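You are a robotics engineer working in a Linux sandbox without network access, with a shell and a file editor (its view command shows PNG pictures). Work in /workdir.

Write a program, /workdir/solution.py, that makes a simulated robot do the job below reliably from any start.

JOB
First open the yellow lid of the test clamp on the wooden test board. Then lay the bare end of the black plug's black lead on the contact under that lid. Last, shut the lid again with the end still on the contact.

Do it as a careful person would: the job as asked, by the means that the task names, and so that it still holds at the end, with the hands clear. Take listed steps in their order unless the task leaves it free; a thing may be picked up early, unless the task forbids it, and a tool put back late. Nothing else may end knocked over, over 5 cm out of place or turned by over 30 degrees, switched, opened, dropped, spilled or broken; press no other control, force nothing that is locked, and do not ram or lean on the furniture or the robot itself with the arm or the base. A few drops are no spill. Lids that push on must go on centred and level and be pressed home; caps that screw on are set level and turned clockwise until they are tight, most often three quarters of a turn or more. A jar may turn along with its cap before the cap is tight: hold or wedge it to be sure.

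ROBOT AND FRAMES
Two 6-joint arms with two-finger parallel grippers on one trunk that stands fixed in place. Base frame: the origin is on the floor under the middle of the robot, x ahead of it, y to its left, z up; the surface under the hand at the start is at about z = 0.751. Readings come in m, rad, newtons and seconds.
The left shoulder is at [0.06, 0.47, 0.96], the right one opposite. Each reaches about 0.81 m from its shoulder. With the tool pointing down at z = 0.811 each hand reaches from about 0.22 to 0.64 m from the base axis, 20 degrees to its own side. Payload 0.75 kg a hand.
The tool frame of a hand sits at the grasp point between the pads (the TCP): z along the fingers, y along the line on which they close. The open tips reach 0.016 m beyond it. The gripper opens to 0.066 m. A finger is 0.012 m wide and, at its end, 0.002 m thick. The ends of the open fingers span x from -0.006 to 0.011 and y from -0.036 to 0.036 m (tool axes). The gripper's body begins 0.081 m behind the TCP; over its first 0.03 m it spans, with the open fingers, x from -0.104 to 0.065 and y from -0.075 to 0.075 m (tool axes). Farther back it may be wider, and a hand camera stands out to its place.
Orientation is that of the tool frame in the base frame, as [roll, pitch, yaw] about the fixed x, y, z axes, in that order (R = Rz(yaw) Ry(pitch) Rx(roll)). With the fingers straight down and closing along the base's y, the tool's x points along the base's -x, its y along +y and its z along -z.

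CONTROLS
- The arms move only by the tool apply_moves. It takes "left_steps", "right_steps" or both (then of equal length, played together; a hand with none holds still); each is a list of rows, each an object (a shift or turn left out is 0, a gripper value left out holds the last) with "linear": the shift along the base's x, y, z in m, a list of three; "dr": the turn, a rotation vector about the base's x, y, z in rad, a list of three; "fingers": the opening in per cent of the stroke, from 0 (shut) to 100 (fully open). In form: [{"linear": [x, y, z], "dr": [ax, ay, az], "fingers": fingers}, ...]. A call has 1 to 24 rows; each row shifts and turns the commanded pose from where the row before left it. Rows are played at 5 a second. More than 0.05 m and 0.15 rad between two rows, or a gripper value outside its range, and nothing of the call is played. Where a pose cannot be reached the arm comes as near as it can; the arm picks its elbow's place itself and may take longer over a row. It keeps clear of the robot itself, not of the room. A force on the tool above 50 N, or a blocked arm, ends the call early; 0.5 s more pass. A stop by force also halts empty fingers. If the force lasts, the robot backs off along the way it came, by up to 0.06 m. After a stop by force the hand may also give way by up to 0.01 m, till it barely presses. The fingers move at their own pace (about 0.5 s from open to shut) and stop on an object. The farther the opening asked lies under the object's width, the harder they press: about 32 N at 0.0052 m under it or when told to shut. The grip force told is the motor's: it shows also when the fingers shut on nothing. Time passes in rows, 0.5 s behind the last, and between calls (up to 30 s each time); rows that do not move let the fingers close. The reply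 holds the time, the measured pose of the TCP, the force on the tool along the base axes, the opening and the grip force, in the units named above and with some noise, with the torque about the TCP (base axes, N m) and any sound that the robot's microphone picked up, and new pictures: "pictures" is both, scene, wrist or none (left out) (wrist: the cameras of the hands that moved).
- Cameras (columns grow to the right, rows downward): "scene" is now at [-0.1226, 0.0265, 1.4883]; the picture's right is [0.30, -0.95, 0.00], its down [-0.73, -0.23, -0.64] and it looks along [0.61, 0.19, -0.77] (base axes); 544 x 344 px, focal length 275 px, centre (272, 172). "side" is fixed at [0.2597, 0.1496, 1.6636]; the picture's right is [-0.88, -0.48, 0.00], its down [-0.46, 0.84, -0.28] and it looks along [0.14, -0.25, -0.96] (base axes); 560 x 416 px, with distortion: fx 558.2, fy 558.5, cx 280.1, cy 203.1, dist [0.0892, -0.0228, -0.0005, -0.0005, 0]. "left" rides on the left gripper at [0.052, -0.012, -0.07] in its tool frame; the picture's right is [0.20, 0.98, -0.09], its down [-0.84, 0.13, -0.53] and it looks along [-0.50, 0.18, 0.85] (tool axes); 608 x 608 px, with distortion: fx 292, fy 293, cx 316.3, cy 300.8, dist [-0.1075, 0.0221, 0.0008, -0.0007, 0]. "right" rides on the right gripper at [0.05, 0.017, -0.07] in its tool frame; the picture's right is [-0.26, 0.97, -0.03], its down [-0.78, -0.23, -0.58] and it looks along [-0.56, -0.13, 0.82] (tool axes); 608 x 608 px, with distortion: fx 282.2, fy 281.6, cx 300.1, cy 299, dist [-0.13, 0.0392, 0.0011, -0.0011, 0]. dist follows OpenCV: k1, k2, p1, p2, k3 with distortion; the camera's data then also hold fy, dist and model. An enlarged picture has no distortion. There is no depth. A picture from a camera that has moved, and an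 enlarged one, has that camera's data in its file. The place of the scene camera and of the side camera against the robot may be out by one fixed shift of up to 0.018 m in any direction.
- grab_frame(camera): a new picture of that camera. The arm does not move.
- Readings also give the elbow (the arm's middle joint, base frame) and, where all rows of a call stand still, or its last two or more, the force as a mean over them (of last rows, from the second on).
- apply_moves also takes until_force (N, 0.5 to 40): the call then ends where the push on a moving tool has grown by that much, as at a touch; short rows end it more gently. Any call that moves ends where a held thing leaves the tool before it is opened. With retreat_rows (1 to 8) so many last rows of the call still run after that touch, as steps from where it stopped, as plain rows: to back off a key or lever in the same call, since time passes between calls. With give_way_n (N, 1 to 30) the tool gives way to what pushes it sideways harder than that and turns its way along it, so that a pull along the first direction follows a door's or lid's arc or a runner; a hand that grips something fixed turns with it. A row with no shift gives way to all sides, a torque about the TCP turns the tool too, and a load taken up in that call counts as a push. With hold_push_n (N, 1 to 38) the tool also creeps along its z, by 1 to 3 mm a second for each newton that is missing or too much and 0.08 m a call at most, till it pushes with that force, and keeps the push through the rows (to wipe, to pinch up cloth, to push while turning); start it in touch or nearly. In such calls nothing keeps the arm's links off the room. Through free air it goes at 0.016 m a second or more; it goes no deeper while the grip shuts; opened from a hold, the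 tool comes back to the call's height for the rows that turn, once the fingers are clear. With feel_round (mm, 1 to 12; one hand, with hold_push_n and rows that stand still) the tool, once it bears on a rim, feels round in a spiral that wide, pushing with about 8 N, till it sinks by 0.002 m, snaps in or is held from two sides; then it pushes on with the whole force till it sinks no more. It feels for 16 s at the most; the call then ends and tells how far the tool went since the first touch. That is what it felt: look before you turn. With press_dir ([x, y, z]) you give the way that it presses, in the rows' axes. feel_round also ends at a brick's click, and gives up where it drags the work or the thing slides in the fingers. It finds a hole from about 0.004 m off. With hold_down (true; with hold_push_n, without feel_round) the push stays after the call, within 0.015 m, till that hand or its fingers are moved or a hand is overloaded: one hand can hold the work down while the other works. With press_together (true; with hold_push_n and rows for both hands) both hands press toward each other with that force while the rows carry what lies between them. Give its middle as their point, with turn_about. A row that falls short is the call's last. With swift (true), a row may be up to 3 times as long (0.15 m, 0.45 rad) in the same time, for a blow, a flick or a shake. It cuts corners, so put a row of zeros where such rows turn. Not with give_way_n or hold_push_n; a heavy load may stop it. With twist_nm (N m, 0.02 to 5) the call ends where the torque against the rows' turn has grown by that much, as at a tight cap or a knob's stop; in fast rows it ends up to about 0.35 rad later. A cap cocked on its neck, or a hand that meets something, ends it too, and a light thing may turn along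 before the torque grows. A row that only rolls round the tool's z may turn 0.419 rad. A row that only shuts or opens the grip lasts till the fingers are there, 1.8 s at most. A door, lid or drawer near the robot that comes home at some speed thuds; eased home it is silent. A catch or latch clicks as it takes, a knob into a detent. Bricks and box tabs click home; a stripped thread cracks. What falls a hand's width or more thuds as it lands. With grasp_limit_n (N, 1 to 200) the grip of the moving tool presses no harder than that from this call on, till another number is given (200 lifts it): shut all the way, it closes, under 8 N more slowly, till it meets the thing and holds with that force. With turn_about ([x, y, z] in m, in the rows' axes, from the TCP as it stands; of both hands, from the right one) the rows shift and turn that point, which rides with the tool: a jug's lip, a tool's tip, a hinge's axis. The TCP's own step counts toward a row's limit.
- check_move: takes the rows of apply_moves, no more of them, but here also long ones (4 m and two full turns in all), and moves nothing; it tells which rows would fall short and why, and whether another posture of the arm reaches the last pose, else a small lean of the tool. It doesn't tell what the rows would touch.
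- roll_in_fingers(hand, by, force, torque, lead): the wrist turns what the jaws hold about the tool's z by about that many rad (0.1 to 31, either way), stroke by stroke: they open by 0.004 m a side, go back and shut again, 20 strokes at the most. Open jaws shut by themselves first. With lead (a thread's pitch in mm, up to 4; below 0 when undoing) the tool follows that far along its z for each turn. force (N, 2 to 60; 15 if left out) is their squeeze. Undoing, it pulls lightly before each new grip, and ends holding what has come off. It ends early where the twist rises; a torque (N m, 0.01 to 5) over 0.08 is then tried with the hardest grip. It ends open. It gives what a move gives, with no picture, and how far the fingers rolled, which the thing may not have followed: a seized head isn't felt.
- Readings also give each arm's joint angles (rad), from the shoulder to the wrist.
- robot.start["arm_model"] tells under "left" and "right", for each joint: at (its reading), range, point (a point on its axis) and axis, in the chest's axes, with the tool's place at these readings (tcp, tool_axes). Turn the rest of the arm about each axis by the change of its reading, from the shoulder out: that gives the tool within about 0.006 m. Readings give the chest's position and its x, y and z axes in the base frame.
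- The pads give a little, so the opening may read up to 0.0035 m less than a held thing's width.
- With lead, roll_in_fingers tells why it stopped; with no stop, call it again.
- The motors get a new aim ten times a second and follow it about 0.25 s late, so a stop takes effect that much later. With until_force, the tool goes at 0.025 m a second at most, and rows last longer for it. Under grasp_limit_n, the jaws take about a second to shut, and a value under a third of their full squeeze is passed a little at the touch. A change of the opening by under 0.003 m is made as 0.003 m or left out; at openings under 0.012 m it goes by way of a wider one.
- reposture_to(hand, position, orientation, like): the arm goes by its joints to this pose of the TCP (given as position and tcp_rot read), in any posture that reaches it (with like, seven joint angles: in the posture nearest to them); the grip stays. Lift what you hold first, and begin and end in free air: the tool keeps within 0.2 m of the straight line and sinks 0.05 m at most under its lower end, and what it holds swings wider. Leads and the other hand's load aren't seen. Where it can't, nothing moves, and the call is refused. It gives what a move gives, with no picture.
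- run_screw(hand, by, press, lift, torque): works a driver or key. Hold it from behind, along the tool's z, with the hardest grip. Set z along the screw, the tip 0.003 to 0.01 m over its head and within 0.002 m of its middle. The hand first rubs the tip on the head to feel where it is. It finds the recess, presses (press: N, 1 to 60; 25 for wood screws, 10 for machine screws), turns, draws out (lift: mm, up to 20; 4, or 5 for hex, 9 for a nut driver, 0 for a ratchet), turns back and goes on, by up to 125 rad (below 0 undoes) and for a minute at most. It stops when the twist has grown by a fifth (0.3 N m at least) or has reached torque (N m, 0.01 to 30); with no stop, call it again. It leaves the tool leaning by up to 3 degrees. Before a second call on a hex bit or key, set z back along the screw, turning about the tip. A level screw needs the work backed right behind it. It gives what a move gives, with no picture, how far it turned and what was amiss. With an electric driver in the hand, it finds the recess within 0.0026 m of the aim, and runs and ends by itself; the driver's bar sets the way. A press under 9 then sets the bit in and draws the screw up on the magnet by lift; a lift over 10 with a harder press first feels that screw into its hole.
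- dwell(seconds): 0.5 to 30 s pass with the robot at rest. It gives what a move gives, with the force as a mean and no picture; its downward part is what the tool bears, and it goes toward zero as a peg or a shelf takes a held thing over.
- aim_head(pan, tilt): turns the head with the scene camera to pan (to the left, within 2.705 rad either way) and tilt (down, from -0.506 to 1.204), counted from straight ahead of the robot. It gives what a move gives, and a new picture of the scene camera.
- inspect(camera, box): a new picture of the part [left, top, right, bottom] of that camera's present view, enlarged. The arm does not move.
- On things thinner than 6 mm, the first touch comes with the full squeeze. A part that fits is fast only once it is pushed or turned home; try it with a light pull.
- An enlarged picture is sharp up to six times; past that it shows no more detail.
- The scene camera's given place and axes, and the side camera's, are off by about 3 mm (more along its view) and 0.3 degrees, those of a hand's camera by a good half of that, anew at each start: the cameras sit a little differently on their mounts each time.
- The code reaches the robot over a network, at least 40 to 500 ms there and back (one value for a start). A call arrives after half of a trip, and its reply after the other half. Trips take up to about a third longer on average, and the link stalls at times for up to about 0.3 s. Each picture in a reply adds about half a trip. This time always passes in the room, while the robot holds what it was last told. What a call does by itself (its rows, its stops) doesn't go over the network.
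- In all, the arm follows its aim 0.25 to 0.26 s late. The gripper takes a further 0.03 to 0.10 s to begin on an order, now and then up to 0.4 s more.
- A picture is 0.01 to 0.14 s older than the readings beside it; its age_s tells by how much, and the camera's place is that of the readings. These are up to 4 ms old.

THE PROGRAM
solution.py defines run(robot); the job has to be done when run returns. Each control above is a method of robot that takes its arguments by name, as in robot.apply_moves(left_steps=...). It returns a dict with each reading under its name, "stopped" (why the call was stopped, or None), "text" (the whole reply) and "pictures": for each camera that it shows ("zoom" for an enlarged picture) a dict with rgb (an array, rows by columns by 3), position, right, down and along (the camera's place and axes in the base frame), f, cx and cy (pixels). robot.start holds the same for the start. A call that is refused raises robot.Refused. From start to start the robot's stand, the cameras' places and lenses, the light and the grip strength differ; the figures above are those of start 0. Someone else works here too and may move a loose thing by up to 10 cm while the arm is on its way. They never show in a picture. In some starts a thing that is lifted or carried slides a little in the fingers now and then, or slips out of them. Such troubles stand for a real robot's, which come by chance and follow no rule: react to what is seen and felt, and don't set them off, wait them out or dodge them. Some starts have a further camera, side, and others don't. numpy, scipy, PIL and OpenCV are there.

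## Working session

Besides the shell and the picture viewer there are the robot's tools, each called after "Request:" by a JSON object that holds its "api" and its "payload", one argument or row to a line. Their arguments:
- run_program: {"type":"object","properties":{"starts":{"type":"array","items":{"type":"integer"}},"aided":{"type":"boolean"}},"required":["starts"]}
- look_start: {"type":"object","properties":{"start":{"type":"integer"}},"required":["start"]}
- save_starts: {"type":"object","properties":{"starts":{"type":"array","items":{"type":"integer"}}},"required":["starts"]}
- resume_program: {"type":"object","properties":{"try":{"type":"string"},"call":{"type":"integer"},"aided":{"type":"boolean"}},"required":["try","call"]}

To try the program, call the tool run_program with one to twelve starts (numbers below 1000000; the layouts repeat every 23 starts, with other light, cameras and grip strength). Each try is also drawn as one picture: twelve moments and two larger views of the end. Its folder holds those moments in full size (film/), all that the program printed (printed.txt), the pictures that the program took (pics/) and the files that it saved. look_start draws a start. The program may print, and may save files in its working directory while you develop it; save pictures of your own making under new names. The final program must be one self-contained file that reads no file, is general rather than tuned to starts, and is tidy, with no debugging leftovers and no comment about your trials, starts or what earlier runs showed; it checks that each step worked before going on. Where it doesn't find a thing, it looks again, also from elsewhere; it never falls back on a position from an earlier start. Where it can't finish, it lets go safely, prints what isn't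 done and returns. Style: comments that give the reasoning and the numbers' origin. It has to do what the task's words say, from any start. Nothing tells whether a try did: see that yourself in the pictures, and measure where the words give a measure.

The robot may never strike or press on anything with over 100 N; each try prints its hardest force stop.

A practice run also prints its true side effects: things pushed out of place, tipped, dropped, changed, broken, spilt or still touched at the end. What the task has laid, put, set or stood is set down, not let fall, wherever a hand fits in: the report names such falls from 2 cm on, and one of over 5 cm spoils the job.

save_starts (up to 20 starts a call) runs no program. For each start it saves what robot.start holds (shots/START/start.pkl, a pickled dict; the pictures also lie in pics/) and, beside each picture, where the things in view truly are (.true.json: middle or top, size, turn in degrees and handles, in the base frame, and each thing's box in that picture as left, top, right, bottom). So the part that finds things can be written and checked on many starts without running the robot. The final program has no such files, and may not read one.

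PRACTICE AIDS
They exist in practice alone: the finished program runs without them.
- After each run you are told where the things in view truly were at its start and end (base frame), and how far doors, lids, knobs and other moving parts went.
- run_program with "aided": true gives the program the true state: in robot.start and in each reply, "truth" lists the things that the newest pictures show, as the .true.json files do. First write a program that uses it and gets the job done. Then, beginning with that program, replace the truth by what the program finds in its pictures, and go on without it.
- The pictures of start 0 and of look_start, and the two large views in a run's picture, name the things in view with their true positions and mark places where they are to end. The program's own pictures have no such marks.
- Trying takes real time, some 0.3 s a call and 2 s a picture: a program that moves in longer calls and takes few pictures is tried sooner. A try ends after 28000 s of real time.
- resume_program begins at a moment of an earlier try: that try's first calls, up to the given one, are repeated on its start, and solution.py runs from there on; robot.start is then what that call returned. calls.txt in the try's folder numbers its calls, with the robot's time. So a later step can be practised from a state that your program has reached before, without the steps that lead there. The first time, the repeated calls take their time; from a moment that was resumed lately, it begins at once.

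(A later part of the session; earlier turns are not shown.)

View /tmp/m.png

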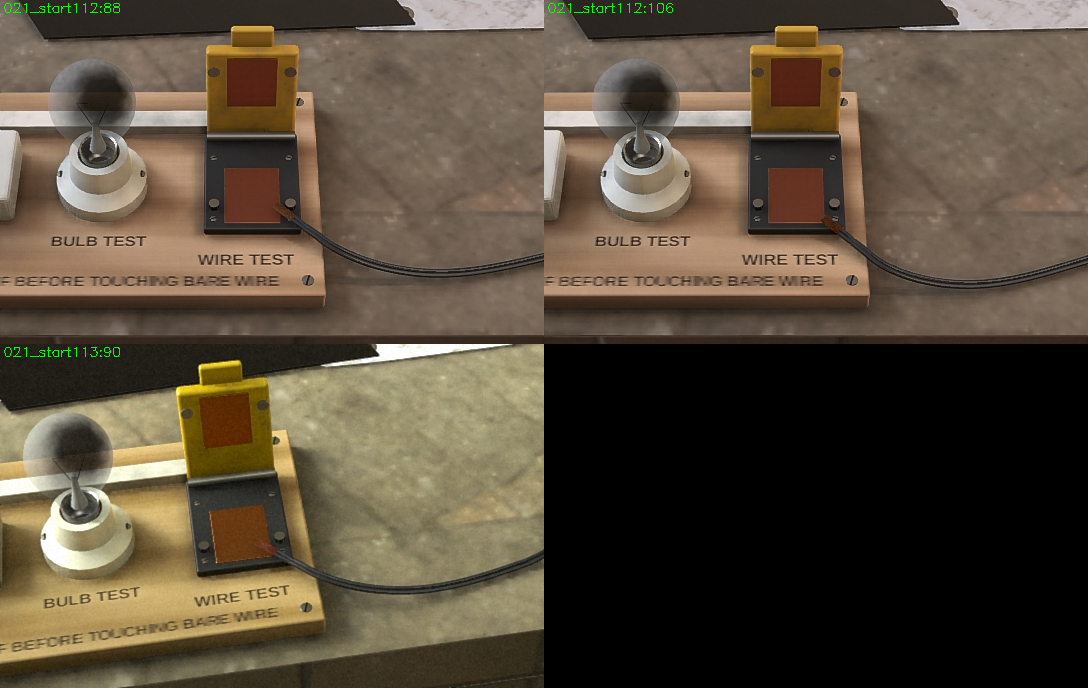

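```bash
cd /workdir && wc -l src/*.py && cat src/a_base.py src/b_vision.py
```

```text
  180 src/a_base.py
  298 src/b_vision.py
  175 src/c_arm.py
  365 src/d_job.py
 1018 total
import numpy as np
import cv2
from scipy import ndimage
from scipy.optimize import least_squares
from scipy.spatial.transform import Rotation

MM = 0.001

# The board's frame has its origin on the table under the middle of the lid's hinge, x from the
# tab to the hinge, y toward the bulb and z up. Its sizes were triangulated from enlarged pictures.
BOARD = np.array([[-134, -50, 0], [56, 330, 18]]) * MM
BOARD_SCREWS = np.array([[-122, -38, 19], [44, -38, 19], [-122, 318, 19], [44, 318, 19]]) * MM
CLAMP_BASE = np.array([[-83, -35, 18], [7, 35, 26]]) * MM
CONTACT = np.array([[-80, -20, 26], [-30, 20, 27]]) * MM
TRUNKING = np.array([[11, -10, 18], [27, 330, 28]]) * MM
BULB = np.array([[-70, 77, 18], [-4, 143, 142]]) * MM
HINGE = np.array([0, 0, 30]) * MM
LID_PLATE = np.array([[-82, -33, 32], [1, 33, 42]]) * MM      # with the lid shut
LID_TAB = np.array([[-97, -15, 38], [-79, 15, 44]]) * MM
LID_OPEN = 100.0                                              # degrees, at its stop
POST = np.array([-65, -27, 32]) * MM                          # 7 mm across; the lid shuts on it
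LEAD_AREA = np.array([[-190, -500, 0], [220, 70, 0]]) * MM    # the clamp and the table beside it
PLUG_RADIUS = 25 * MM        # from the plug's middle to where the lead leaves it
LEAD_LENGTH = 225 * MM       # of the insulation
BARE_LENGTH = 17 * MM
LEAD_RADIUS = 2 * MM
TABLE_HEIGHT = 0.751         # from the task; only a first guess, the board's screws correct it

X, Y, Z = np.eye(3)
DOWN = np.diag([-1.0, 1.0, -1.0])       # the tool's axes with the fingers straight down


class Trouble(Exception):
    """A step can't be finished; the text says why."""


# ---------------------------------------------------------------------------------- geometry

def turn(vector):
    return cv2.Rodrigues(np.asarray(vector, float))[0]


def about(axis, degrees):
    return turn(axis * np.radians(degrees))


def turn_vector(matrix):
    return Rotation.from_matrix(matrix).as_rotvec()


def unit(vector):
    return vector / np.linalg.norm(vector)


def heading(vector):
    return np.degrees(np.arctan2(vector[1], vector[0]))


def corners(box):
    xs, ys, zs = np.transpose(box)
    return np.array([[x, y, z] for x in xs for y in ys for z in zs])


def inset(point, box):
    """How far a point lies inside a box's outline as seen from above; below 0 outside."""
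    return np.minimum(point - box[0], box[1] - point)[:2].min()


def ground_under(point):
    """The point of the table, the board or the clamp that lies under this one."""
    tops = [box[1, 2] for box in (BOARD, CLAMP_BASE, CONTACT) if inset(point, box) > 0]
    return np.r_[point[:2], max(tops, default=0)]


class Pose:
    """A frame given by its origin p and its axes, the columns of R."""

    def __init__(self, p=(0, 0, 0), R=np.eye(3)):
        self.p, self.R = np.array(p, float), np.array(R, float)

    def __call__(self, points):
        return np.asarray(points) @ self.R.T + self.p

    def __matmul__(self, other):
        return Pose(self(other.p), self.R @ other.R)

    def inverse(self):
        return Pose(-self.R.T @ self.p, self.R.T)

    def shifted(self, by):
        return Pose(self.p + by, self.R)

    def nudged(self, by):
        """Shifted by the first three numbers and turned on the spot by the last three."""
        return Pose(self.p + by[:3], turn(by[3:]) @ self.R)

    def way_to(self, other):
        return np.r_[other.p - self.p, turn_vector(other.R @ self.R.T)]


def lid_pose(degrees):
    """Takes points of the shut lid to where they are with the lid opened that far."""
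    return Pose(HINGE, about(Y, degrees)) @ Pose(-HINGE)


class Map:
    """A grid of square cells on a level plane of a frame: rows run along x, columns along y."""

    def __init__(self, xs, ys, z, cell, frame=Pose()):
        self.origin, self.cell, self.frame = np.array([xs[0], ys[0], z]), cell, frame
        self.shape = (round((xs[1] - xs[0]) / cell) + 1, round((ys[1] - ys[0]) / cell) + 1)
        self.points = self.point(np.indices(self.shape).transpose(1, 2, 0))

    def point(self, cells):
        return self.frame(self.origin + np.asarray(cells) @ np.array([X, Y]) * self.cell)


class View:
    """A picture with its camera's pose: in the base frame, or in one that `frame` leads to."""

    def __init__(self, picture, frame=Pose()):
        axes = np.array([picture["right"], picture["down"], picture["along"]], float).T
        self.pose = frame @ Pose(picture["position"], Rotation.from_matrix(axes).as_matrix())
        self.rgb = np.asarray(picture["rgb"], np.float32)
        self.focal = np.array([picture["f"], picture.get("fy", picture["f"])])
        # The given centre counts from the picture's corner, arrays from the first pixel's middle.
        self.centre = np.array([picture["cx"], picture["cy"]]) - 0.5
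        self.dist = np.array(picture.get("dist", np.zeros(5)), float)

    def project(self, points, pose=None):
        local = (pose or self.pose).inverse()(points)
        depth = np.maximum(local[..., 2], 1e-4)
        # Rays far outside the picture are cut short, where the lens formula would fold back.
        x, y = np.clip(local[..., 0] / depth, -3, 3), np.clip(local[..., 1] / depth, -3, 3)
        k1, k2, p1, p2, k3 = self.dist
        rr = np.minimum(x * x + y * y, 3.0)
        bend = 1 + rr * (k1 + rr * (k2 + rr * k3))
        bent = [x * bend + 2 * p1 * x * y + p2 * (rr + 2 * x * x),
                y * bend + 2 * p2 * x * y + p1 * (rr + 2 * y * y)]
        return np.stack(bent, -1) * self.focal + self.centre

    def covers(self, points):
        pixels = self.project(points)
        return np.all((pixels >= 0) & (pixels <= np.array(self.rgb.shape[1::-1]) - 1), axis=-1)

    def colours(self, points):
        """The colours seen at a grid of points."""
        pixels = self.project(points).astype(np.float32)
        return cv2.remap(self.rgb, pixels, None, cv2.INTER_LINEAR, borderMode=cv2.BORDER_REPLICATE)

    def behind(self, points, box, frame=Pose()):
        """Which of the points lie in a box or are hidden by it."""
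        into = frame.inverse()
        start = into(points)
        way = into(self.pose.p) - start + 1e-9
        first, second = (box[0] - start) / way, (box[1] - start) / way
        enters, leaves = np.minimum(first, second).max(-1), np.maximum(first, second).min(-1)
        return (enters < leaves) & (leaves > 1e-4) & (enters < 1)


def blur(image, sigma):
    return cv2.GaussianBlur(image, (0, 0), sigma)


def peaks(score, size, count):
    """The cells of the highest local maxima of a map, best first."""
    cells = np.argwhere((score == ndimage.maximum_filter(score, size)) & (score > 0))
    return cells[np.argsort(-score[tuple(cells.T)])[:count]]


def summit(score, cell):
    """A maximum's place between the cells, from a parabola along each axis."""
    place = np.array(cell, float)
    for axis, step in enumerate(np.eye(score.ndim, dtype=int)):
        if 0 < cell[axis] < score.shape[axis] - 1:
            before, at, after = (score[tuple(cell + k * step)] for k in (-1, 0, 1))
            place[axis] += 0.5 * (after - before) / max(2 * at - before - after, 1e-9)
    return place


# ---------------------------------------------------------------------------------- seeing

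def yellowness(rgb):
    """About 0.6 to 0.8 on the lid, lit or shaded, and under 0.45 on wood."""
    return (rgb[..., :2].min(-1) - rgb[..., 2]) / (rgb.max(-1) + 15)


def ring_mean(image, inner, outer):
    """The mean over a ring round each cell; the radii are in cells."""
    distance = np.hypot(*(np.indices((2 * int(outer) + 1,) * 2) - int(outer)))
    ring = ((distance >= inner) & (distance <= outer)).astype(np.float32)
    return cv2.filter2D(image, -1, ring / ring.sum())


def yellow_spots(view):
    """Places within the arms' reach that show a yellow patch of the lid's size, best first."""
    plane = Map((0.2, 0.75), (-0.5, 0.5), TABLE_HEIGHT + LID_PLATE[1, 2], 3 * MM)
    rgb = view.colours(plane.points)
    yellow = yellowness(rgb) * np.sqrt(rgb[..., 0] / 255) * view.covers(plane.points)
    yellow = yellow.astype(np.float32)
    score = ring_mean(yellow, 0, 10) - ring_mean(yellow, 17, 22)
    return plane.point(peaks(score, 25, 4))


def screw_score(view, plane):
    """High where a grey spot 8 mm across is ringed by even, warm-coloured wood."""
    rgb = view.colours(plane.points)
    warmth, mm = rgb[..., 0] - rgb[..., 2], MM / plane.cell
    wood = ring_mean(warmth, 6 * mm, 9 * mm)
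    uneven = np.sqrt(np.maximum(ring_mean(warmth ** 2, 6 * mm, 9 * mm) - wood ** 2, 0))
    score = (wood - uneven - ring_mean(warmth, 0, 4 * mm)) / (np.abs(wood) + 15)
    return score * view.covers(plane.points)


def place_board(view, lid):
    """The board's rough frame from corner screws that go with a lid seen at `lid`, or None."""
    plane = Map((-0.3, 0.3), (-0.12, 0.4), TABLE_HEIGHT + BOARD_SCREWS[0, 2], MM,
                Pose(lid * [1, 1, 0]))
    score = screw_score(view, plane)
    cells = peaks(score, 9, 25)
    # As complex numbers, a turn and a change of scale (from the unknown height) are one factor.
    spots, worth = plane.point(cells) @ [1, 1j, 0], score[tuple(cells.T)]
    screws, middle = BOARD_SCREWS @ [1, 1j, 0], LID_PLATE.mean(0) @ [1, 1j, 0]
    best, frame = 0, None
    for first, second in ((0, 1), (0, 2), (1, 2)):
        for here in spots:
            for there in spots:
                factor = (there - here) / (screws[second] - screws[first])
                origin = here - factor * screws[first]
                off_lid = abs(origin + factor * middle - lid @ [1, 1j, 0])
                if abs(abs(factor) - 1) > 0.08 or off_lid > 35 * MM:
                    continue
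                fits = (np.abs(spots[:, None] - origin - factor * screws) < 4 * MM).any(1)
                # The breaker can hide one of the four screws.
                if fits.sum() >= 3 and worth[fits].sum() > best:
                    best = worth[fits].sum()
                    frame = Pose([origin.real, origin.imag, TABLE_HEIGHT],
                                 turn(Z * np.angle(factor)))
                    frame.p = view.pose.p + (frame.p - view.pose.p) / abs(factor)
    return frame


def refine_board(views):
    """The nudge of the scene camera that puts the board's screws where the views show them."""
    sightings = []
    for view in views:
        for screw in BOARD_SCREWS:
            plane = Map((-0.015, 0.015), (-0.015, 0.015), 0, 0.5 * MM, Pose(screw))
            score = screw_score(view, plane)[20:41, 20:41]
            for cell in peaks(score, 21, 1):
                if score[tuple(cell)] > 0.3:
                    sightings.append((view, screw,
                                      view.project(plane.point(summit(score, cell) + 20))))
    if len({tuple(screw) for _, screw, _ in sightings}) < 3:
        return None

    def misfit(nudge):
        errors = [(view.project(screw, view.pose.nudged(nudge)) - pixel) / 0.5
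                  for view, screw, pixel in sightings]
        # The board is level, and the camera's own tilt is known to 0.3 degrees.
        return np.r_[np.ravel(errors), nudge[3:5] / np.radians(0.3)]

    return least_squares(misfit, np.zeros(6), loss="soft_l1", x_scale=MM).x


def lid_angle(view):
    """The opening in degrees at which the lid's outline best encloses yellow, and how well."""
    yellow = yellowness(view.rgb)
    # Summed inside an outline, this band-passed picture gives the contrast across that outline.
    rim = blur(yellow, 1.0) - blur(yellow, 3.0)
    angles = np.arange(-6, LID_OPEN + 8, 0.5)
    scores = np.zeros(len(angles))
    for index, angle in enumerate(angles):
        inside = np.zeros(yellow.shape, np.uint8)
        for box in (LID_PLATE, LID_TAB):
            # Half a millimetre comes off all round for the rounded edges.
            points = lid_pose(angle)(corners(box + [[0.5 * MM], [-0.5 * MM]]))
            outline = cv2.convexHull(np.round(view.project(points) * 16).astype(np.int32))
            cv2.fillConvexPoly(inside, outline, 1, shift=4)
        length = np.count_nonzero(inside - cv2.erode(inside, None))
        scores[index] = rim[inside > 0].sum() / max(length, 100)
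    best = int(np.argmax(ndimage.gaussian_filter1d(scores, 1)))
    return angles[best], scores[best]


def detail(rgb):
    """Lettering and grain without the light and the colour cast, which differ between cameras."""
    level = np.log(rgb.mean(-1) + 20)
    return blur(level, 1.0) - blur(level, 5.0)


def match_patches(view, reference, lid, reach):
    """Look for patches of the scene camera's `reference` up to `reach` from where `view` should
    show them. Both are flattened onto the table, the board and the lid, so that they look alike.
    Returns the patches' places, their pixels in `view` and the quality of each match.
    """
    cell, half = 0.6 * MM, 16                     # 20 mm patches hold two or three letters
    margin = int(reach / cell)
    solids = [(box, Pose()) for box in (BOARD, CLAMP_BASE, TRUNKING, BULB)]
    solids += [(box, lid_pose(lid)) for box in (LID_PLATE, LID_TAB)]
    table = np.array([[-0.15, -0.3, 0], [0.2, 0.05, 0]])
    tops = [(table, Pose(), 20), (np.minimum(BOARD, 0.2), Pose(), 9)]
    if lid < 30:
        tops.append((LID_PLATE, lid_pose(lid), 9))
    places, pixels, quality = [], [], []
    for box, frame, spacing in tops:
        edge = np.array([[-1], [1]]) * (margin + 4) * cell
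        plane = Map(*(box[:, :2] + edge).T, box[1, 2], cell, frame)
        wanted, seen = detail(reference.colours(plane.points)), detail(view.colours(plane.points))
        # Only patches with detail in two directions fix a point.
        grain = cv2.cornerMinEigenVal(wanted, 2 * half - 7)
        border = margin + half
        cells = np.mgrid[border:plane.shape[0] - border:spacing,
                         border:plane.shape[1] - border:spacing].reshape(2, -1).T
        points = plane.point(cells)
        usable = grain[tuple(cells.T)] > 2e-5
        for camera in (view, reference):
            usable &= camera.covers(points)
            for solid in solids:
                usable &= ~camera.behind(points, *solid)
        for (row, column), point in zip(cells[usable], points[usable]):
            score = cv2.matchTemplate(
                seen[row - border:row + border + 1, column - border:column + border + 1],
                wanted[row - half:row + half + 1, column - half:column + half + 1],
                cv2.TM_CCOEFF_NORMED)
            best = np.array(np.unravel_index(np.argmax(score), score.shape))
            if score.max() > 0.55 and 0 < best.min() and best.max() < 2 * margin:
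                places.append(point)
                pixels.append(plane.point(summit(score, best) - margin + [row, column]))
                quality.append(score.max())
    return np.array(places), view.project(np.reshape(pixels, (-1, 3))), np.array(quality)


def locate_camera(view, reference, lid):
    """Correct a hand camera's pose in the board's frame; returns how many patches agree on it."""
    doubt = np.r_[[10 * MM] * 3, [np.radians(3)] * 3]       # how far off the readings may be
    chance = np.random.default_rng(0)
    start, nudge = view.pose, np.zeros(6)
    for reach, tolerance in zip(np.array([36, 30, 20, 10, 4]) * MM, (5, 5, 4, 2.5, 1.5)):
        places, pixels, quality = match_patches(view, reference, lid, reach)
        if len(places) < 6:
            return 0

        def errors(scaled):
            return view.project(places, start.nudged(scaled * doubt)) - pixels

        # Fingers, glare and like letters give false matches: let triples of them vote first.
        now = errors(nudge)
        slopes = np.stack([(errors(nudge + 0.01 * step) - now) / 0.01 for step in np.eye(6)], -1)
        best, agree = -1, None
        for _ in range(400):
            triple = chance.choice(len(places), 3, replace=False)
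            slope = slopes[triple].reshape(6, 6)
            step = -np.linalg.solve(slope.T @ slope + np.eye(6), slope.T @ now[triple].ravel())
            near = np.linalg.norm(now + slopes @ step, axis=1) < tolerance
            if np.abs(nudge + step).max() < 4 and quality[near].sum() > best:
                best, agree = quality[near].sum(), near
        if agree is None:
            return 0
        nudge = least_squares(lambda scaled: np.r_[errors(scaled)[agree].ravel(), scaled],
                              nudge, loss="soft_l1").x
        view.pose = start.nudged(nudge * doubt)
    return int(agree.sum())


def lead_colours(view, plane):
    """Three maps, of which only differences count: they are logarithms, so the light drops out.

    The first is high on insulation, which is dark, and bluer than the brownish table even where
    it glints. Copper is bright (second) where it mirrors the light and red (third) elsewhere.
    """
    red, green, blue = cv2.split(np.log(blur(view.colours(plane.points), 0.7) + 10))
    return cv2.merge([blue - 2 * red, red, 2 * (red - green)])


def follow_line(black, start):
    """The smooth path of the lead's length from the cell `start` that best keeps to a thin dark
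    line, by a beam search on a map of 1 mm cells; returns its cells and their mean contrast."""
    def sample(places):
        return ndimage.map_coordinates(black, [places.real, places.imag], order=1, mode="nearest")

    step = 5
    bends = np.radians([-15, -5, 0, 5, 15])       # 15 degrees a step is a kink of 20 mm radius
    ways = np.exp(1j * np.radians(np.arange(0, 360, 5)))
    paths = (start @ [1, 1j] + PLUG_RADIUS / MM * ways)[:, None]
    worth = np.zeros(len(ways))
    for _ in range(round(LEAD_LENGTH / MM / step)):
        parent, bend = np.divmod(np.arange(len(ways) * len(bends)), len(bends))
        ways = ways[parent] * np.exp(1j * bends[bend])
        here = paths[parent, -1] + step * ways
        contrast = sample(here) - np.maximum(sample(here + 7j * ways), sample(here - 7j * ways))
        # Bending has a price, so the path runs straight on where it is black on black.
        worth = worth[parent] + np.clip(contrast, 0, 0.8) - 4 * bends[bend] ** 2
        order = np.argsort(-worth)
        # Of the paths that have met in place and direction, only the best goes on.
        states = np.c_[here.real, here.imag, np.angle(ways, deg=True)][order].round()
        keep = order[np.sort(np.unique(states, axis=0, return_index=True)[1])[:1000]]
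        paths, ways, worth = np.c_[paths[parent], here][keep], ways[keep], worth[keep]
    return np.c_[paths[0].real, paths[0].imag], worth[0] / paths.shape[1]


def trace_lead(view):
    """The black lead from its plug to about its bare end, as if flat on the table, or None."""
    plane = Map(*LEAD_AREA[:, :2].T, LEAD_RADIUS, MM)
    black = blur(lead_colours(view, plane)[..., 0], 1.0)
    # The plug is a dark spot with an even surround, unlike the corners of larger dark things.
    surround = ring_mean(black, 30, 38)
    uneven = np.sqrt(np.maximum(ring_mean(black ** 2, 30, 38) - surround ** 2, 0))
    spots = ring_mean(black, 0, 14) - surround - uneven
    spots *= view.covers(plane.points) & ~view.behind(plane.points, BOARD)
    best, lead = 0.4, None          # the lead's contrast is about 0.65, a chance path's 0.25
    for plug in peaks(spots - 0.3, 41, 3):
        cells, contrast = follow_line(black, plug)
        if contrast > best:
            best, lead = contrast, plane.point(cells)
    return lead


def find_bare_end(view, near, toward, radius):
    """Where the insulation meets the bare copper, as a frame whose x points to the tip.
    Looks round the point `near` for an end that heads roughly `toward`; None if none shows."""
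    plane = Map((-0.045, 0.045), (-0.045, 0.045), 0, 0.5 * MM, Pose(near))
    maps = lead_colours(view, plane)
    middle = (np.array(plane.shape) - 1) / 2
    within = (np.linalg.norm(plane.points - near, axis=-1) < radius) & view.covers(plane.points)
    best, end = 0.25, None          # a bare end scores about 0.5, other parts of a lead 0.1
    for angle in toward + np.arange(-40, 41, 2):
        upright = cv2.warpAffine(maps, cv2.getRotationMatrix2D(middle, -angle, 1), plane.shape)
        # Six strips as large as the copper: behind and ahead, on the lead and 7 mm to each side.
        strips = cv2.blur(upright, (9, 33))
        behind, ahead = (np.array([np.roll(strips, (along, across), (0, 1))
                                   for across in (0, -14, 14)]) for along in (17, -17))
        insulation = np.maximum(behind[0] - behind[1:].max(0), 0)[..., 0]
        copper = np.maximum(ahead[0] - ahead[1:].max(0), 0)[..., 1:].max(-1)
        score = np.sqrt(insulation * copper) * within
        if score.max() > best:
            offset = (np.unravel_index(np.argmax(score), score.shape) - middle) * plane.cell
            best, end = score.max(), Pose(near, about(Z, angle)) @ Pose([*offset, 0])
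    return end


def end_on_contact(view):
    """Like find_bare_end for a lead on the contact, where copper hardly shows against copper:
    the place where the black bar that reaches in over the contact's rim stops."""
    plane = Map(*(CONTACT[:, :2] + [[2 * MM], [-2 * MM]]).T, CONTACT[1, 2], 0.5 * MM)
    # The first two maps add up to blue over red, which shadows on the contact leave unchanged.
    grey = lead_colours(view, plane)[..., :2].sum(-1)
    grey -= np.median(grey)
    mask = ndimage.binary_opening(grey > max(0.6 * grey.max(), 0.4), iterations=2)
    labels, count = ndimage.label(mask)
    if count == 0:
        return None
    bar = plane.points[labels == np.argmax(np.bincount(labels[mask]))]
    middle = bar.mean(0)
    way = np.linalg.svd(bar - middle, full_matrices=False)[2][0]
    way = way if way @ (X + Y) > 0 else -way            # the lead comes in from the front right
    first, last = np.percentile((bar - middle) @ way, [1, 99])
    if last - first < 11 * MM:              # a shorter bar, 7 mm wide, shows no sure direction
        return None
    return Pose(resting_place(view, middle + last * way), about(Z, heading(way)))


def resting_place(view, point):
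    """Where a piece of lead seen in line with `point` lies: on the first surface on that line."""
    line = point - view.pose.p
    for box in (CONTACT, CLAMP_BASE, BOARD, LEAD_AREA):
        place = point + line * (box[1, 2] + LEAD_RADIUS - point[2]) / line[2]
        if inset(place, box) > 0:
            break
    return place


def crossing(view, point, other_view, other_point):
    """The place on the line of sight to `point` that is nearest to another view's line of sight."""
    lines = np.c_[point - view.pose.p, other_point - other_view.pose.p]
    return point + lines[:, 0] * np.linalg.lstsq(lines, other_point - point, rcond=None)[0][0]
```

```bash
cd /workdir && cat src/c_arm.py
```

```text
# ---------------------------------------------------------------------------------- the arms

class Arm:
    """Moves one arm so that its readings, not merely its command, arrive at a pose.

    Friction makes each joint trail its command by a fixed angle, its play, in whichever way it
    last turned; the shoulder's play alone is a centimetre at the tool. So the command is led by
    that play and by the sag, and each move through free air corrects what error is left.
    """

    JOINTS = [0, 1, 3, 4, 5, 6]           # the third of the seven readings isn't a joint
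    PLAY = np.array([3.5, 21.0, 8.0, 2.7, 4.8, 3.5]) / 1000    # rad, fitted to to-and-fro moves
    SAG = np.array([0, -30.0, 0, 0, 0, 0]) / 1000              # from the same fit
    STILL = {"linear": [0, 0, 0]}

    def __init__(self, robot, side):
        self.robot, self.side = robot, side
        model = robot.start["arm_model"][side]
        chest = Pose(robot.start["chest position"])
        self.rest = np.array(model["at"])[self.JOINTS]
        self.limits = np.array(model["range"])[self.JOINTS]
        self.limits[2, 0] = 0.62          # near 0.5 rad the elbow is straight and would flip over
        self.pivots = chest(np.array(model["point"])[self.JOINTS])
        self.axes = [unit(np.array(model["axis"][joint])) for joint in self.JOINTS]
        axes = Rotation.from_matrix(np.array(model["tool_axes"]).T).as_matrix()
        self.tool = chest @ Pose(model["tcp"], axes)
        self.clicks = 0
        self.read(robot.start)
        self.start_afresh()

    def read(self, reply):
        axes = Rotation.from_euler("xyz", reply[self.side + "_tcp_rot"]).as_matrix()
        self.pose = Pose(reply[self.side + "_position"], axes)
        self.width = reply[self.side + "_gripper_width"]
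        # The pose is read more finely than the joint angles, so they are refined from it.
        angles = np.array(reply[self.side + "_joint angles"])[self.JOINTS]
        self.angles = self.angles_for(self.pose, angles)

    def start_afresh(self):
        """Take the command to stand where the arm is, as at the start or after a stop."""
        self.command, self.wanted = self.pose, self.angles
        self.lead = np.clip(-self.SAG, -self.PLAY, self.PLAY)

    def pose_at(self, angles):
        """The tool's pose at these joint angles, and its Jacobian."""
        moved, axes, pivots = Pose(), [], []
        for axis, pivot, angle in zip(self.axes, self.pivots, angles - self.rest):
            axes.append(moved.R @ axis)
            pivots.append(moved(pivot))
            moved = moved @ Pose(pivot, turn(axis * angle)) @ Pose(-pivot)
        pose = moved @ self.tool
        return pose, np.hstack([np.cross(axes, pose.p - np.array(pivots)), axes]).T

    def angles_for(self, pose, angles):
        """The joint angles that come nearest to a pose, by damped Newton steps from `angles`."""
        for _ in range(25):
            now, jacobian = self.pose_at(angles)
            step = np.linalg.solve(jacobian.T @ jacobian + 1e-5 * np.eye(6),
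                                   jacobian.T @ now.way_to(pose))
            angles = np.clip(angles + step / max(1, np.abs(step).max() / 0.3), *self.limits.T)
            if np.abs(step).max() < 1e-5:
                break
        return angles

    def reaches(self, pose):
        """Whether the arm gets there with its wrist bent by 10 degrees or more. A straighter wrist
        whirls the forearm round and may wind it up to its limit, 3.05 rad."""
        angles = self.angles_for(pose, self.angles)
        off = np.abs(self.pose_at(angles)[0].way_to(pose)).max()
        return off < 2 * MM and angles[4] > 0.17 and abs(angles[3]) < 2.3

    def follow(self, poses, stride, touching=False):
        """Pass through the poses in rows of at most `stride` metres.

        With `touching`, what the arm falls short is put down to the touch and not made up for.
        """
        if not touching:
            self.wanted = self.angles
        rows, start = [], self.pose_at(self.wanted)[0]
        for goal in poses:
            way = start.way_to(goal)
            count = int(max(np.linalg.norm(way[:3]) / stride, np.linalg.norm(way[3:]) / 0.1)) + 1
            for index in range(1, count + 1):
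                angles = self.angles_for(start.nudged(way * index / count), self.wanted)
                # A turn of one encoder step (1.5 mrad) or more is led by all of the play.
                lead = self.lead + (angles - self.wanted) / 0.0015 * 2 * self.PLAY
                lead = np.clip(lead, -self.PLAY, self.PLAY)
                if np.abs(lead - self.lead).max() > 0.01:
                    rows += self.rows_to(self.wanted + lead)    # take up the play before moving
                rows += self.rows_to(angles + lead)
                self.wanted, self.lead = angles, lead
            start = goal
        self.play(rows)
        if not touching:
            # Rows are relative, so only the readings tell where the command really stands. The
            # correction is limited in case the hand was held up after all.
            off = self.command.way_to(self.pose_at(self.angles + self.lead + self.SAG)[0])
            limit = np.repeat([20 * MM, 0.05], 3)
            self.command = self.command.nudged(np.clip(off, -limit, limit))

    def relax(self):
        """Stop pushing without moving: with no joint led either way, friction holds the arm."""
        self.wanted, self.lead = self.angles, np.zeros(6)
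        self.play(self.rows_to(self.angles))

    def grip(self, percent):
        self.play([{"fingers": percent}])

    def press(self, newtons):
        """Bear down on what the tool touches. An outstretched arm that is merely sent down
        shoves outward as hard as it presses, so the tool gives way to the sides."""
        self.play([self.STILL] * 8, hold_push_n=newtons, press_dir=[0, 0, -1], give_way_n=5)

    def play(self, rows, **how):
        rows = rows + [self.STILL] * 2    # the joints creep for a moment
        for first in range(0, len(rows), 24):
            reply = self.robot.apply_moves(**{self.side + "_steps": rows[first:first + 24]}, **how)
            self.read(reply)
            self.clicks += "click" in str(reply.get("heard"))
            if reply["stopped"]:
                self.start_afresh()
                raise Trouble(f"The {self.side} arm {reply['stopped']}")

    def rows_to(self, angles):
        """Rows, within a row's limits, that take the command to these angles plus the sag."""
        goal = self.pose_at(angles + self.SAG)[0]
        way, self.command = self.command.way_to(goal), goal
        count = int(max(np.linalg.norm(way[:3]) / 0.045, np.linalg.norm(way[3:]) / 0.14)) + 1
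        return [{"linear": (way[:3] / count).tolist(), "dr": (way[3:] / count).tolist()}
                for _ in range(count)]


class Calibration:
    """How a hand's true pose differs from the read one, learnt from sightings by its camera.

    Most of the difference comes from joints whose zeroes are off by a few degrees. Fitting those
    carries it over to new postures within 7 mm; the rest is taken from the newest sighting.
    """

    # The usual sizes of the six zeroes and of the scene camera's shift, and a sighting's noise.
    DOUBT = np.r_[np.radians([1, 1, 1, 3, 3, 3]), [8 * MM] * 3]
    NOISE = np.repeat([1 * MM, np.radians(0.4)], 3)

    def __init__(self, arm):
        self.arm, self.sightings = arm, []
        self.zeroes, self.rest = np.zeros(6), np.zeros(6)

    def effect(self, zeroes, angles):
        return self.arm.pose_at(angles)[0].way_to(self.arm.pose_at(angles + zeroes)[0])

    def learn(self, true):
        def misfit(scaled):
            zeroes, shift = np.split(scaled * self.DOUBT, [6])
            errors = [self.effect(zeroes, angles) + np.r_[shift, 0, 0, 0] - error
                      for angles, error in self.sightings]
            return np.r_[np.ravel(errors / self.NOISE), scaled]

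        self.sightings.append((self.arm.angles, self.arm.pose.way_to(true)))
        fit = least_squares(misfit, np.zeros(9), loss="soft_l1", f_scale=3)
        self.zeroes = (fit.x * self.DOUBT)[:6]
        self.rest = self.sightings[-1][1] - self.effect(self.zeroes, self.arm.angles)

    def true_pose(self, further=0):
        """Where the hand is now, or would be if the zeroes were off by `further` more."""
        return self.arm.pose.nudged(self.effect(self.zeroes + further, self.arm.angles) + self.rest)

    def reading_for(self, true):
        """What the arm reads with the hand truly at this pose."""
        read, angles = true, self.arm.angles
        for _ in range(3):                # the error depends a little on the posture it leads to
            angles = self.arm.angles_for(read, angles)
            read = true.nudged(-self.effect(self.zeroes, angles) - self.rest)
        return read
```

```bash
cd /workdir && cat src/d_job.py
```

```text
# ---------------------------------------------------------------------------------- the job

def mm(x, y, z):
    return np.array([x, y, z]) * MM


def lean(yaw, pitch, roll=0):
    """Tool axes with the fingers `pitch` degrees off straight down, toward the heading `yaw`."""
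    return about(Z, yaw) @ about(Y, -pitch) @ DOWN @ about(Z, roll)


def lid_arc(point, start, end):
    """The way of a point of the lid between two openings, in steps of 6 degrees at most."""
    angles = np.linspace(start, end, int(abs(end - start) / 6) + 2)
    return [lid_pose(angle)(point) for angle in angles]


def runs_through(action):
    try:
        action()
    except Trouble as trouble:
        print(trouble)
        return False
    return True


TIPS = mm(2, 0, 16)          # between the fingers' ends, in the tool's frame
LET_GO = 22                  # per cent: 4 mm to each side of the 6 mm end, so it can't spring far


class Job:
    """The right hand does all three steps. Places are in the board's frame."""

    def __init__(self, robot):
        self.robot, self.arm = robot, Arm(robot, "right")
        self.calibration = Calibration(self.arm)
        self.board = Pose()                       # in the base frame, as the scene camera sees it
        self.wide = self.reference = None         # the scene camera's whole view; one of the clamp
        self.lid = None                           # its opening in degrees
        self.missed = None                        # where the hand camera didn't find the end
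        self.bent = False                         # whether the end has its downward set
        self.laid = None                          # the lead's course with its end on the contact
        self.latched = False                      # whether the catch was heard to take
        self.done = 0                             # how many of the three steps hold

    # ------------------------------------------------------------------------------ looking

    def enlarge(self, points):
        """An enlarged view of these points by the scene camera."""
        wide = View(self.wide, self.board.inverse())
        pixels = wide.project(points)
        low = np.maximum(pixels.min(0), 0)
        high = np.minimum(pixels.max(0) + 1, wide.rgb.shape[1::-1])
        reply = self.robot.inspect(camera="scene", box=[int(edge) for edge in (*low, *high)])
        return View(reply["pictures"]["zoom"], self.board.inverse())

    def find_board(self):
        """Find the yellow patch that has the board's screws round it, turning the head if need be.
        The head then stays put, so the scene camera's errors are the same in all later views."""
        for pan, tilt in ((-0.1, 0.88), (0.25, 0.95), (-0.45, 0.95), (0.0, 0.7)):
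            self.wide = self.robot.aim_head(pan=pan, tilt=tilt)["pictures"]["scene"]
            for spot in yellow_spots(View(self.wide)):
                self.board = Pose()
                whole = self.enlarge(spot + corners([mm(-150, -90, -30), mm(150, 370, -30)]))
                rough, camera = place_board(whole, spot), whole.pose
                if rough is None:
                    continue
                self.board, whole.pose = rough, rough.inverse() @ camera
                nudge = refine_board([whole, self.enlarge(corners(BOARD + [[-0.02], [0.02]]))])
                if nudge is not None:
                    self.board = camera @ whole.pose.nudged(nudge).inverse()
                    return
        raise Trouble("The test board isn't in sight.")

    def look_at_clamp(self):
        self.reference = self.enlarge(corners([mm(-150, -200, 10), mm(135, 170, 10)]))
        self.lid, contrast = lid_angle(self.reference)
        if contrast < 0.06:                       # the lid's true outline gives 0.15 or more
            raise Trouble("The yellow lid isn't in sight.")

    def find_end(self):
        """The frame of the lead's bare end, wherever it lies."""
        end = end_on_contact(self.reference)
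        if end is not None:
            return end
        view = self.enlarge(corners(LEAD_AREA))
        lead = trace_lead(view)
        if lead is None:                          # look again from above, with the hand's camera
            self.move([mm(-20, -200, 200)], lean(10, 5))
            view = self.locate_hand()
            lead = trace_lead(view)
        if lead is None:
            raise Trouble("The black plug's lead isn't in sight.")
        near, toward = resting_place(view, lead[-1]), heading(lead[-1] - lead[-4])
        # On a black ground only the lead's length tells where it ends; that is good to 5 mm.
        end = find_bare_end(view, near, toward, 14 * MM) or Pose(near, about(Z, toward))
        return Pose(resting_place(view, end.p), end.R)

    def locate_hand(self):
        """Learn from the hand's camera where the hand truly is; returns that camera's view."""
        def search(further):
            view.pose = self.board.inverse() @ self.calibration.true_pose(further) @ mount
            return locate_camera(view, self.reference, self.lid), view.pose

        for _ in range(3):
            picture = self.robot.grab_frame(camera="right")["pictures"]["right"]
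            view = View(picture, self.arm.pose.inverse())
            mount = view.pose
            found = [search(0)]
            if found[0][0] < 85:                  # on the true pose, mostly 90 to 500 patches agree
                # A search reaches about 10 degrees; begin others with a joint turned either way.
                turns = np.radians(np.diag([4, 0, 0, 8, 8, 8])[[0, 3, 4, 5]])
                found += [search(further) for further in (*turns, *-turns)]
            count, view.pose = max(found, key=lambda result: result[0])
            if count >= 45:                       # up to 35 agree by chance
                self.calibration.learn(self.board @ view.pose @ mount.inverse())
                return view
            hand = self.hand()                    # from farther back, more of the board shows
            self.move([hand(TIPS - mm(0, 0, 35)) + mm(0, 0, 10)], hand.R)
        raise Trouble("The hand's camera doesn't recognise the place.")

    # ------------------------------------------------------------------------------ moving

    def hand(self):
        return self.board.inverse() @ self.calibration.true_pose()

    def reading_for(self, point, axes, tip=TIPS):
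        """What the arm reads when the point `tip` of the tool truly is at `point`."""
        return self.calibration.reading_for(self.board @ Pose(point, axes) @ Pose(-tip))

    def move(self, points, axes, tip=TIPS, stride=0.02, touching=False):
        """Take `tip` through the points; returns how far it ends off the last of them."""
        self.arm.follow([self.reading_for(point, axes, tip) for point in points], stride, touching)
        return self.hand()(tip) - points[-1]

    def settle(self, point, axes, tip=TIPS):
        """Go to a point as exactly as the joints' friction allows, which is about 2 mm."""
        for _ in range(3):
            off = np.linalg.norm(self.move([point], axes, tip, stride=0.01))
            if off < 2.5 * MM:
                break
        if off > 8 * MM:
            raise Trouble("The hand doesn't get to where it is sent.")

    def touch_down(self, point, axes):
        """Lower the fingers onto the surface at `point`. Friction swamps the force readings, so
        the touch is told by the hand staying 3 mm above its aim, which takes a few newtons."""
        for height in range(7, -15, -3):
            off = self.move([point + mm(0, 0, height)], axes, stride=0.004, touching=True)
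            if height < 3 and off[2] > 3 * MM:
                break
        self.arm.relax()                          # a finger that presses would drag the hand aside

    def holding(self):
        """The end reads 5 mm between the fingers, and the lead behind it 3 mm."""
        return 2 * MM < self.arm.width < 9 * MM

    def carry(self, point, axes):
        self.move([point], axes, stride=0.01)
        if not self.holding():
            raise Trouble("The lead has slipped out of the fingers.")

    def withdraw(self):
        """Set down what is held, back out along the fingers, and clear the scene camera's view."""
        if self.holding():
            self.touch_down(ground_under(self.hand()(TIPS)), self.hand().R)
            self.arm.grip(LET_GO)
        hand = self.hand()
        back = hand(TIPS - mm(0, 0, 45))
        self.move([back], hand.R, stride=0.01)
        self.move([back + mm(-20, -40, 70)], hand.R)
        self.move([mm(-60, -300, 330)], lean(30, 10), stride=0.03)
        self.arm.grip(100)

    # ------------------------------------------------------------------------------ the steps

    def open_lid(self):
        """Hook the lower of the two open fingers under the tab and lead it round the hinge."""
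        if self.lid_is_open():
            return
        # Leaning 50 degrees, the finger fits under the tab and the hand clears the board.
        axes, tip = lean(20, 50, -90), mm(2, 33, 16)
        self.move([mm(-140, -20, 130)], axes, tip)
        self.move([mm(-130, 0, 90)], axes, tip)
        self.locate_hand()
        # 10 mm in from the tab's end, halfway between it and the board.
        under = lid_pose(self.lid)(mm(-87, 0, 27))
        self.settle(under + mm(-30, 0, 8), axes, tip)
        self.locate_hand()
        self.settle(under + mm(-20, 0, 0), axes, tip)
        self.move([under], axes, tip, stride=0.005, touching=True)
        # The lid runs up to 4 degrees ahead of the finger and must not be driven into its stop.
        arc = lid_arc(mm(-87, 0, 37), self.lid, LID_OPEN - 4)
        self.move(arc[:3], axes, tip, stride=0.006, touching=True)
        if self.hand()(tip)[2] < LID_TAB[0, 2]:
            # The catch holds, and may take more than the soft arm can lift. A 10 mm stroke of
            # the finger springs it, as the joints' friction then backs the arm up.
            self.arm.grip(70)
            self.arm.grip(100)
        self.move(arc[3:], axes, tip, stride=0.006, touching=True)

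    def lid_is_open(self):
        return self.lid >= 82                     # less would leave the hand too little room

    def lean_for(self, end):
        """Tool axes for taking the end: along it, or as little askew as the wrist allows."""
        for skew in sorted(range(-35, 36, 5), key=abs):
            # At 38 degrees the hand's camera still clears the table, and bringing the hand
            # upright later points the end down.
            axes = lean(heading(end.R[:, 0]) + skew, 38)
            if all(self.arm.reaches(self.reading_for(end(point), axes))
                   for point in (mm(-20, 0, 110), mm(-6, 0, 50), mm(-6, 0, -5))):
                return axes
        raise Trouble("The bare end is out of reach.")

    def look_closely(self, end):
        """The end as the hand's camera sees it now; someone may have moved the lead meanwhile."""
        view = self.locate_hand()
        if inset(end.p, CLAMP_BASE) > -5 * MM:    # at this low angle the clamp mirrors too much
            return end
        seen = find_bare_end(view, end.p, heading(end.R[:, 0]), 22 * MM)
        if seen is None:
            # Glare can hide it. If the scene camera has found it here twice, that is trusted.
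            if self.missed is not None and np.linalg.norm(self.missed - end.p) < 8 * MM:
                return end
            self.missed = end.p
            raise Trouble("The bare end isn't where it was.")
        if np.linalg.norm(seen.p - end.p) > 7 * MM:
            # The two cameras agree within 4 mm, unless an edge of the board props the end up.
            place = crossing(view, seen.p, self.reference, end.p)
            if inset(place, BOARD) > -25 * MM and 0 < place[2] < 35 * MM:
                seen.p = place
        return seen

    def pick_up(self, end):
        """Take the lead by the stiff sleeve just behind the copper."""
        axes = self.lean_for(end)
        self.move([end(mm(-20, 0, 110))], axes)
        self.locate_hand()
        self.settle(end(mm(-6, 0, 45)), axes)
        sleeve = self.look_closely(end)(mm(-6, 0, -LEAD_RADIUS))
        self.arm.grip(38)                         # 9 mm of room on each side of the sleeve
        self.settle(sleeve + mm(0, 0, 18), axes)
        if sleeve[2] - ground_under(sleeve)[2] < 6 * MM:
            self.touch_down(ground_under(sleeve), axes)
        else:
            self.move([sleeve], axes, stride=0.004, touching=True)
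        self.arm.grip(0)
        if not self.holding():
            raise Trouble("The fingers have missed the lead.")

    def lay_end(self):
        """Carry the end to the contact, low and with the plug trailing, and set it down there."""
        self.pick_up(self.find_end())
        hand = self.hand()
        self.carry(hand(TIPS) * [1, 1, 0] + mm(-8, -12, 50), hand.R)
        if not self.bent:
            # The stiff lead climbs 26 mm to the clamp, so its end would stick up off the contact.
            # Bent down by about 50 degrees, it keeps just enough of a set to lie flat. This is
            # done in front of the board, where the hand's bracket clears the bulb and the lid.
            place = mm(-95, -115, 50)
            pitch = next((pitch for pitch in range(-10, 20, 3)
                          if self.arm.reaches(self.reading_for(place, lean(70, pitch)))), 20)
            self.carry(place, lean(70, pitch))
            self.bent = True
        # Heading 50 degrees, the lead keeps its own curve and doesn't spring aside when let go.
        # It passes 11 mm from the post, and the copper comes to lie on the contact's middle.
        axes, spot = lean(50, 22), mm(-63, -7, 27)
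        self.carry(spot + mm(-10, -18, 33), axes)
        self.locate_hand()
        self.settle(spot + mm(0, 0, 18), axes)
        self.touch_down(spot, axes)
        self.arm.grip(LET_GO)

    def end_is_laid(self):
        """Whether the copper lies on the contact, near its middle, and the lead clears the post."""
        view = self.enlarge(corners(CLAMP_BASE + [[-0.02], [0.02]]))
        end = end_on_contact(view)
        if end is None:
            return False
        self.laid = trace_lead(self.enlarge(corners(LEAD_AREA)))
        # The end is laid to about 5 mm; 14 mm off the middle its root is still 6 mm from the rim.
        central = np.linalg.norm(end.p - CONTACT.mean(0)) < 14 * MM
        post = end.inverse()(resting_place(view, POST + LEAD_RADIUS * Z))
        return central and inset(end(BARE_LENGTH * X), CONTACT) > 0 and abs(post[1]) > 4 * MM

    def shut_lid(self):
        """Slide the open fingers over the lid from the side, lead it down and press it home."""
        if self.lid_is_shut():
            return
        # Leaning 45 degrees away from the bulb; the far finger's lowest corner does the pushing.
        axes, tip = lean(85, 45), mm(10, -33, 16)
        self.move([mm(0, -85, 130)], axes, tip)
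        self.locate_hand()
        # The finger comes in 30 mm behind the lid and pushes 66 mm from the hinge.
        self.settle(lid_pose(self.lid)(mm(-66, -60, 72)), axes, tip)
        self.move([lid_pose(self.lid)(mm(-66, -15, 72))], axes, tip, stride=0.01)
        clicks, self.latched = self.arm.clicks, False
        self.move(lid_arc(mm(-66, -15, 42), self.lid, 6), axes, tip, stride=0.006, touching=True)
        # The catch takes hold at 2.5 degrees and needs least force on the middle of the tab.
        tab = mm(-88, 0, 44)
        self.move([lid_pose(25)(mm(-66, -15, 42))], axes, tip, stride=0.01, touching=True)
        self.settle(lid_pose(25)(tab), axes, tip)
        self.move(lid_arc(tab, 25, 1.5), axes, tip, stride=0.006, touching=True)
        for newtons in (8, 14, 20, 26, 31, 36):   # the task gives up to 32 N for a catch
            slipped_off = self.hand()(tip)[2] < LID_PLATE[0, 2]
            if self.arm.clicks > clicks or slipped_off:
                break
            self.arm.press(newtons)
        self.arm.press(1)                         # easing off brings the command back to the hand
        self.latched = self.arm.clicks > clicks
        self.move([tab + mm(0, 0, 35)], axes, tip, stride=0.006)

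    def lid_is_shut(self):
        # The angle reads up to 1.5 degrees high, and an unlatched lid rests at 2.5.
        return self.lid <= (3 if self.latched else 2)

    def lead_has_stayed(self):
        """The shut lid hides the end; it is still in place if the rest of the lead is."""
        lead = trace_lead(self.enlarge(corners(LEAD_AREA)))
        if lead is None or self.laid is None:
            return False
        outside = [inset(point, CLAMP_BASE) < -25 * MM for point in self.laid]
        return np.linalg.norm(lead - self.laid, axis=1)[outside].max() < 10 * MM

    def attempt(self, step, worked, tries):
        """Do a step until it runs through and the scene camera shows that it has worked."""
        for _ in range(tries):
            smooth = runs_through(step)
            if not runs_through(self.withdraw):   # after a stop, the way out is planned anew
                self.withdraw()
            self.look_at_clamp()
            if smooth and worked():
                return True
        return False

    def work(self):
        # Both hands first go up and outward, out of the scene camera's view of the table.
        Arm(self.robot, "left").follow([Pose([0.28, 0.36, 1.12], DOWN)], 0.04)
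        self.arm.follow([Pose([0.3, -0.36, 1.12], DOWN)], 0.04)
        self.find_board()
        self.look_at_clamp()
        for _ in range(3):                        # a lead that jams the lid or moves is laid anew
            self.done = 0
            if not self.attempt(self.open_lid, self.lid_is_open, 4):
                raise Trouble("The lid doesn't open.")
            self.done = 1
            if not self.attempt(self.lay_end, self.end_is_laid, 8):
                raise Trouble("The bare end doesn't come to lie on the contact.")
            self.done = 2
            if self.attempt(self.shut_lid, self.lid_is_shut, 3) and self.lead_has_stayed():
                return
        raise Trouble("The lid doesn't shut with the lead in place.")


def run(robot):
    job = Job(robot)
    try:
        job.work()
        print("Done: the lid is shut, with the bare end on the contact under it.")
    except (Trouble, robot.Refused) as trouble:
        steps = ["opening the lid", "laying the bare end on the contact", "shutting the lid on it"]
        print(f"{trouble} Not done: {', '.join(steps[job.done:])}.")
        if job.holding():
            job.arm.grip(LET_GO)
```

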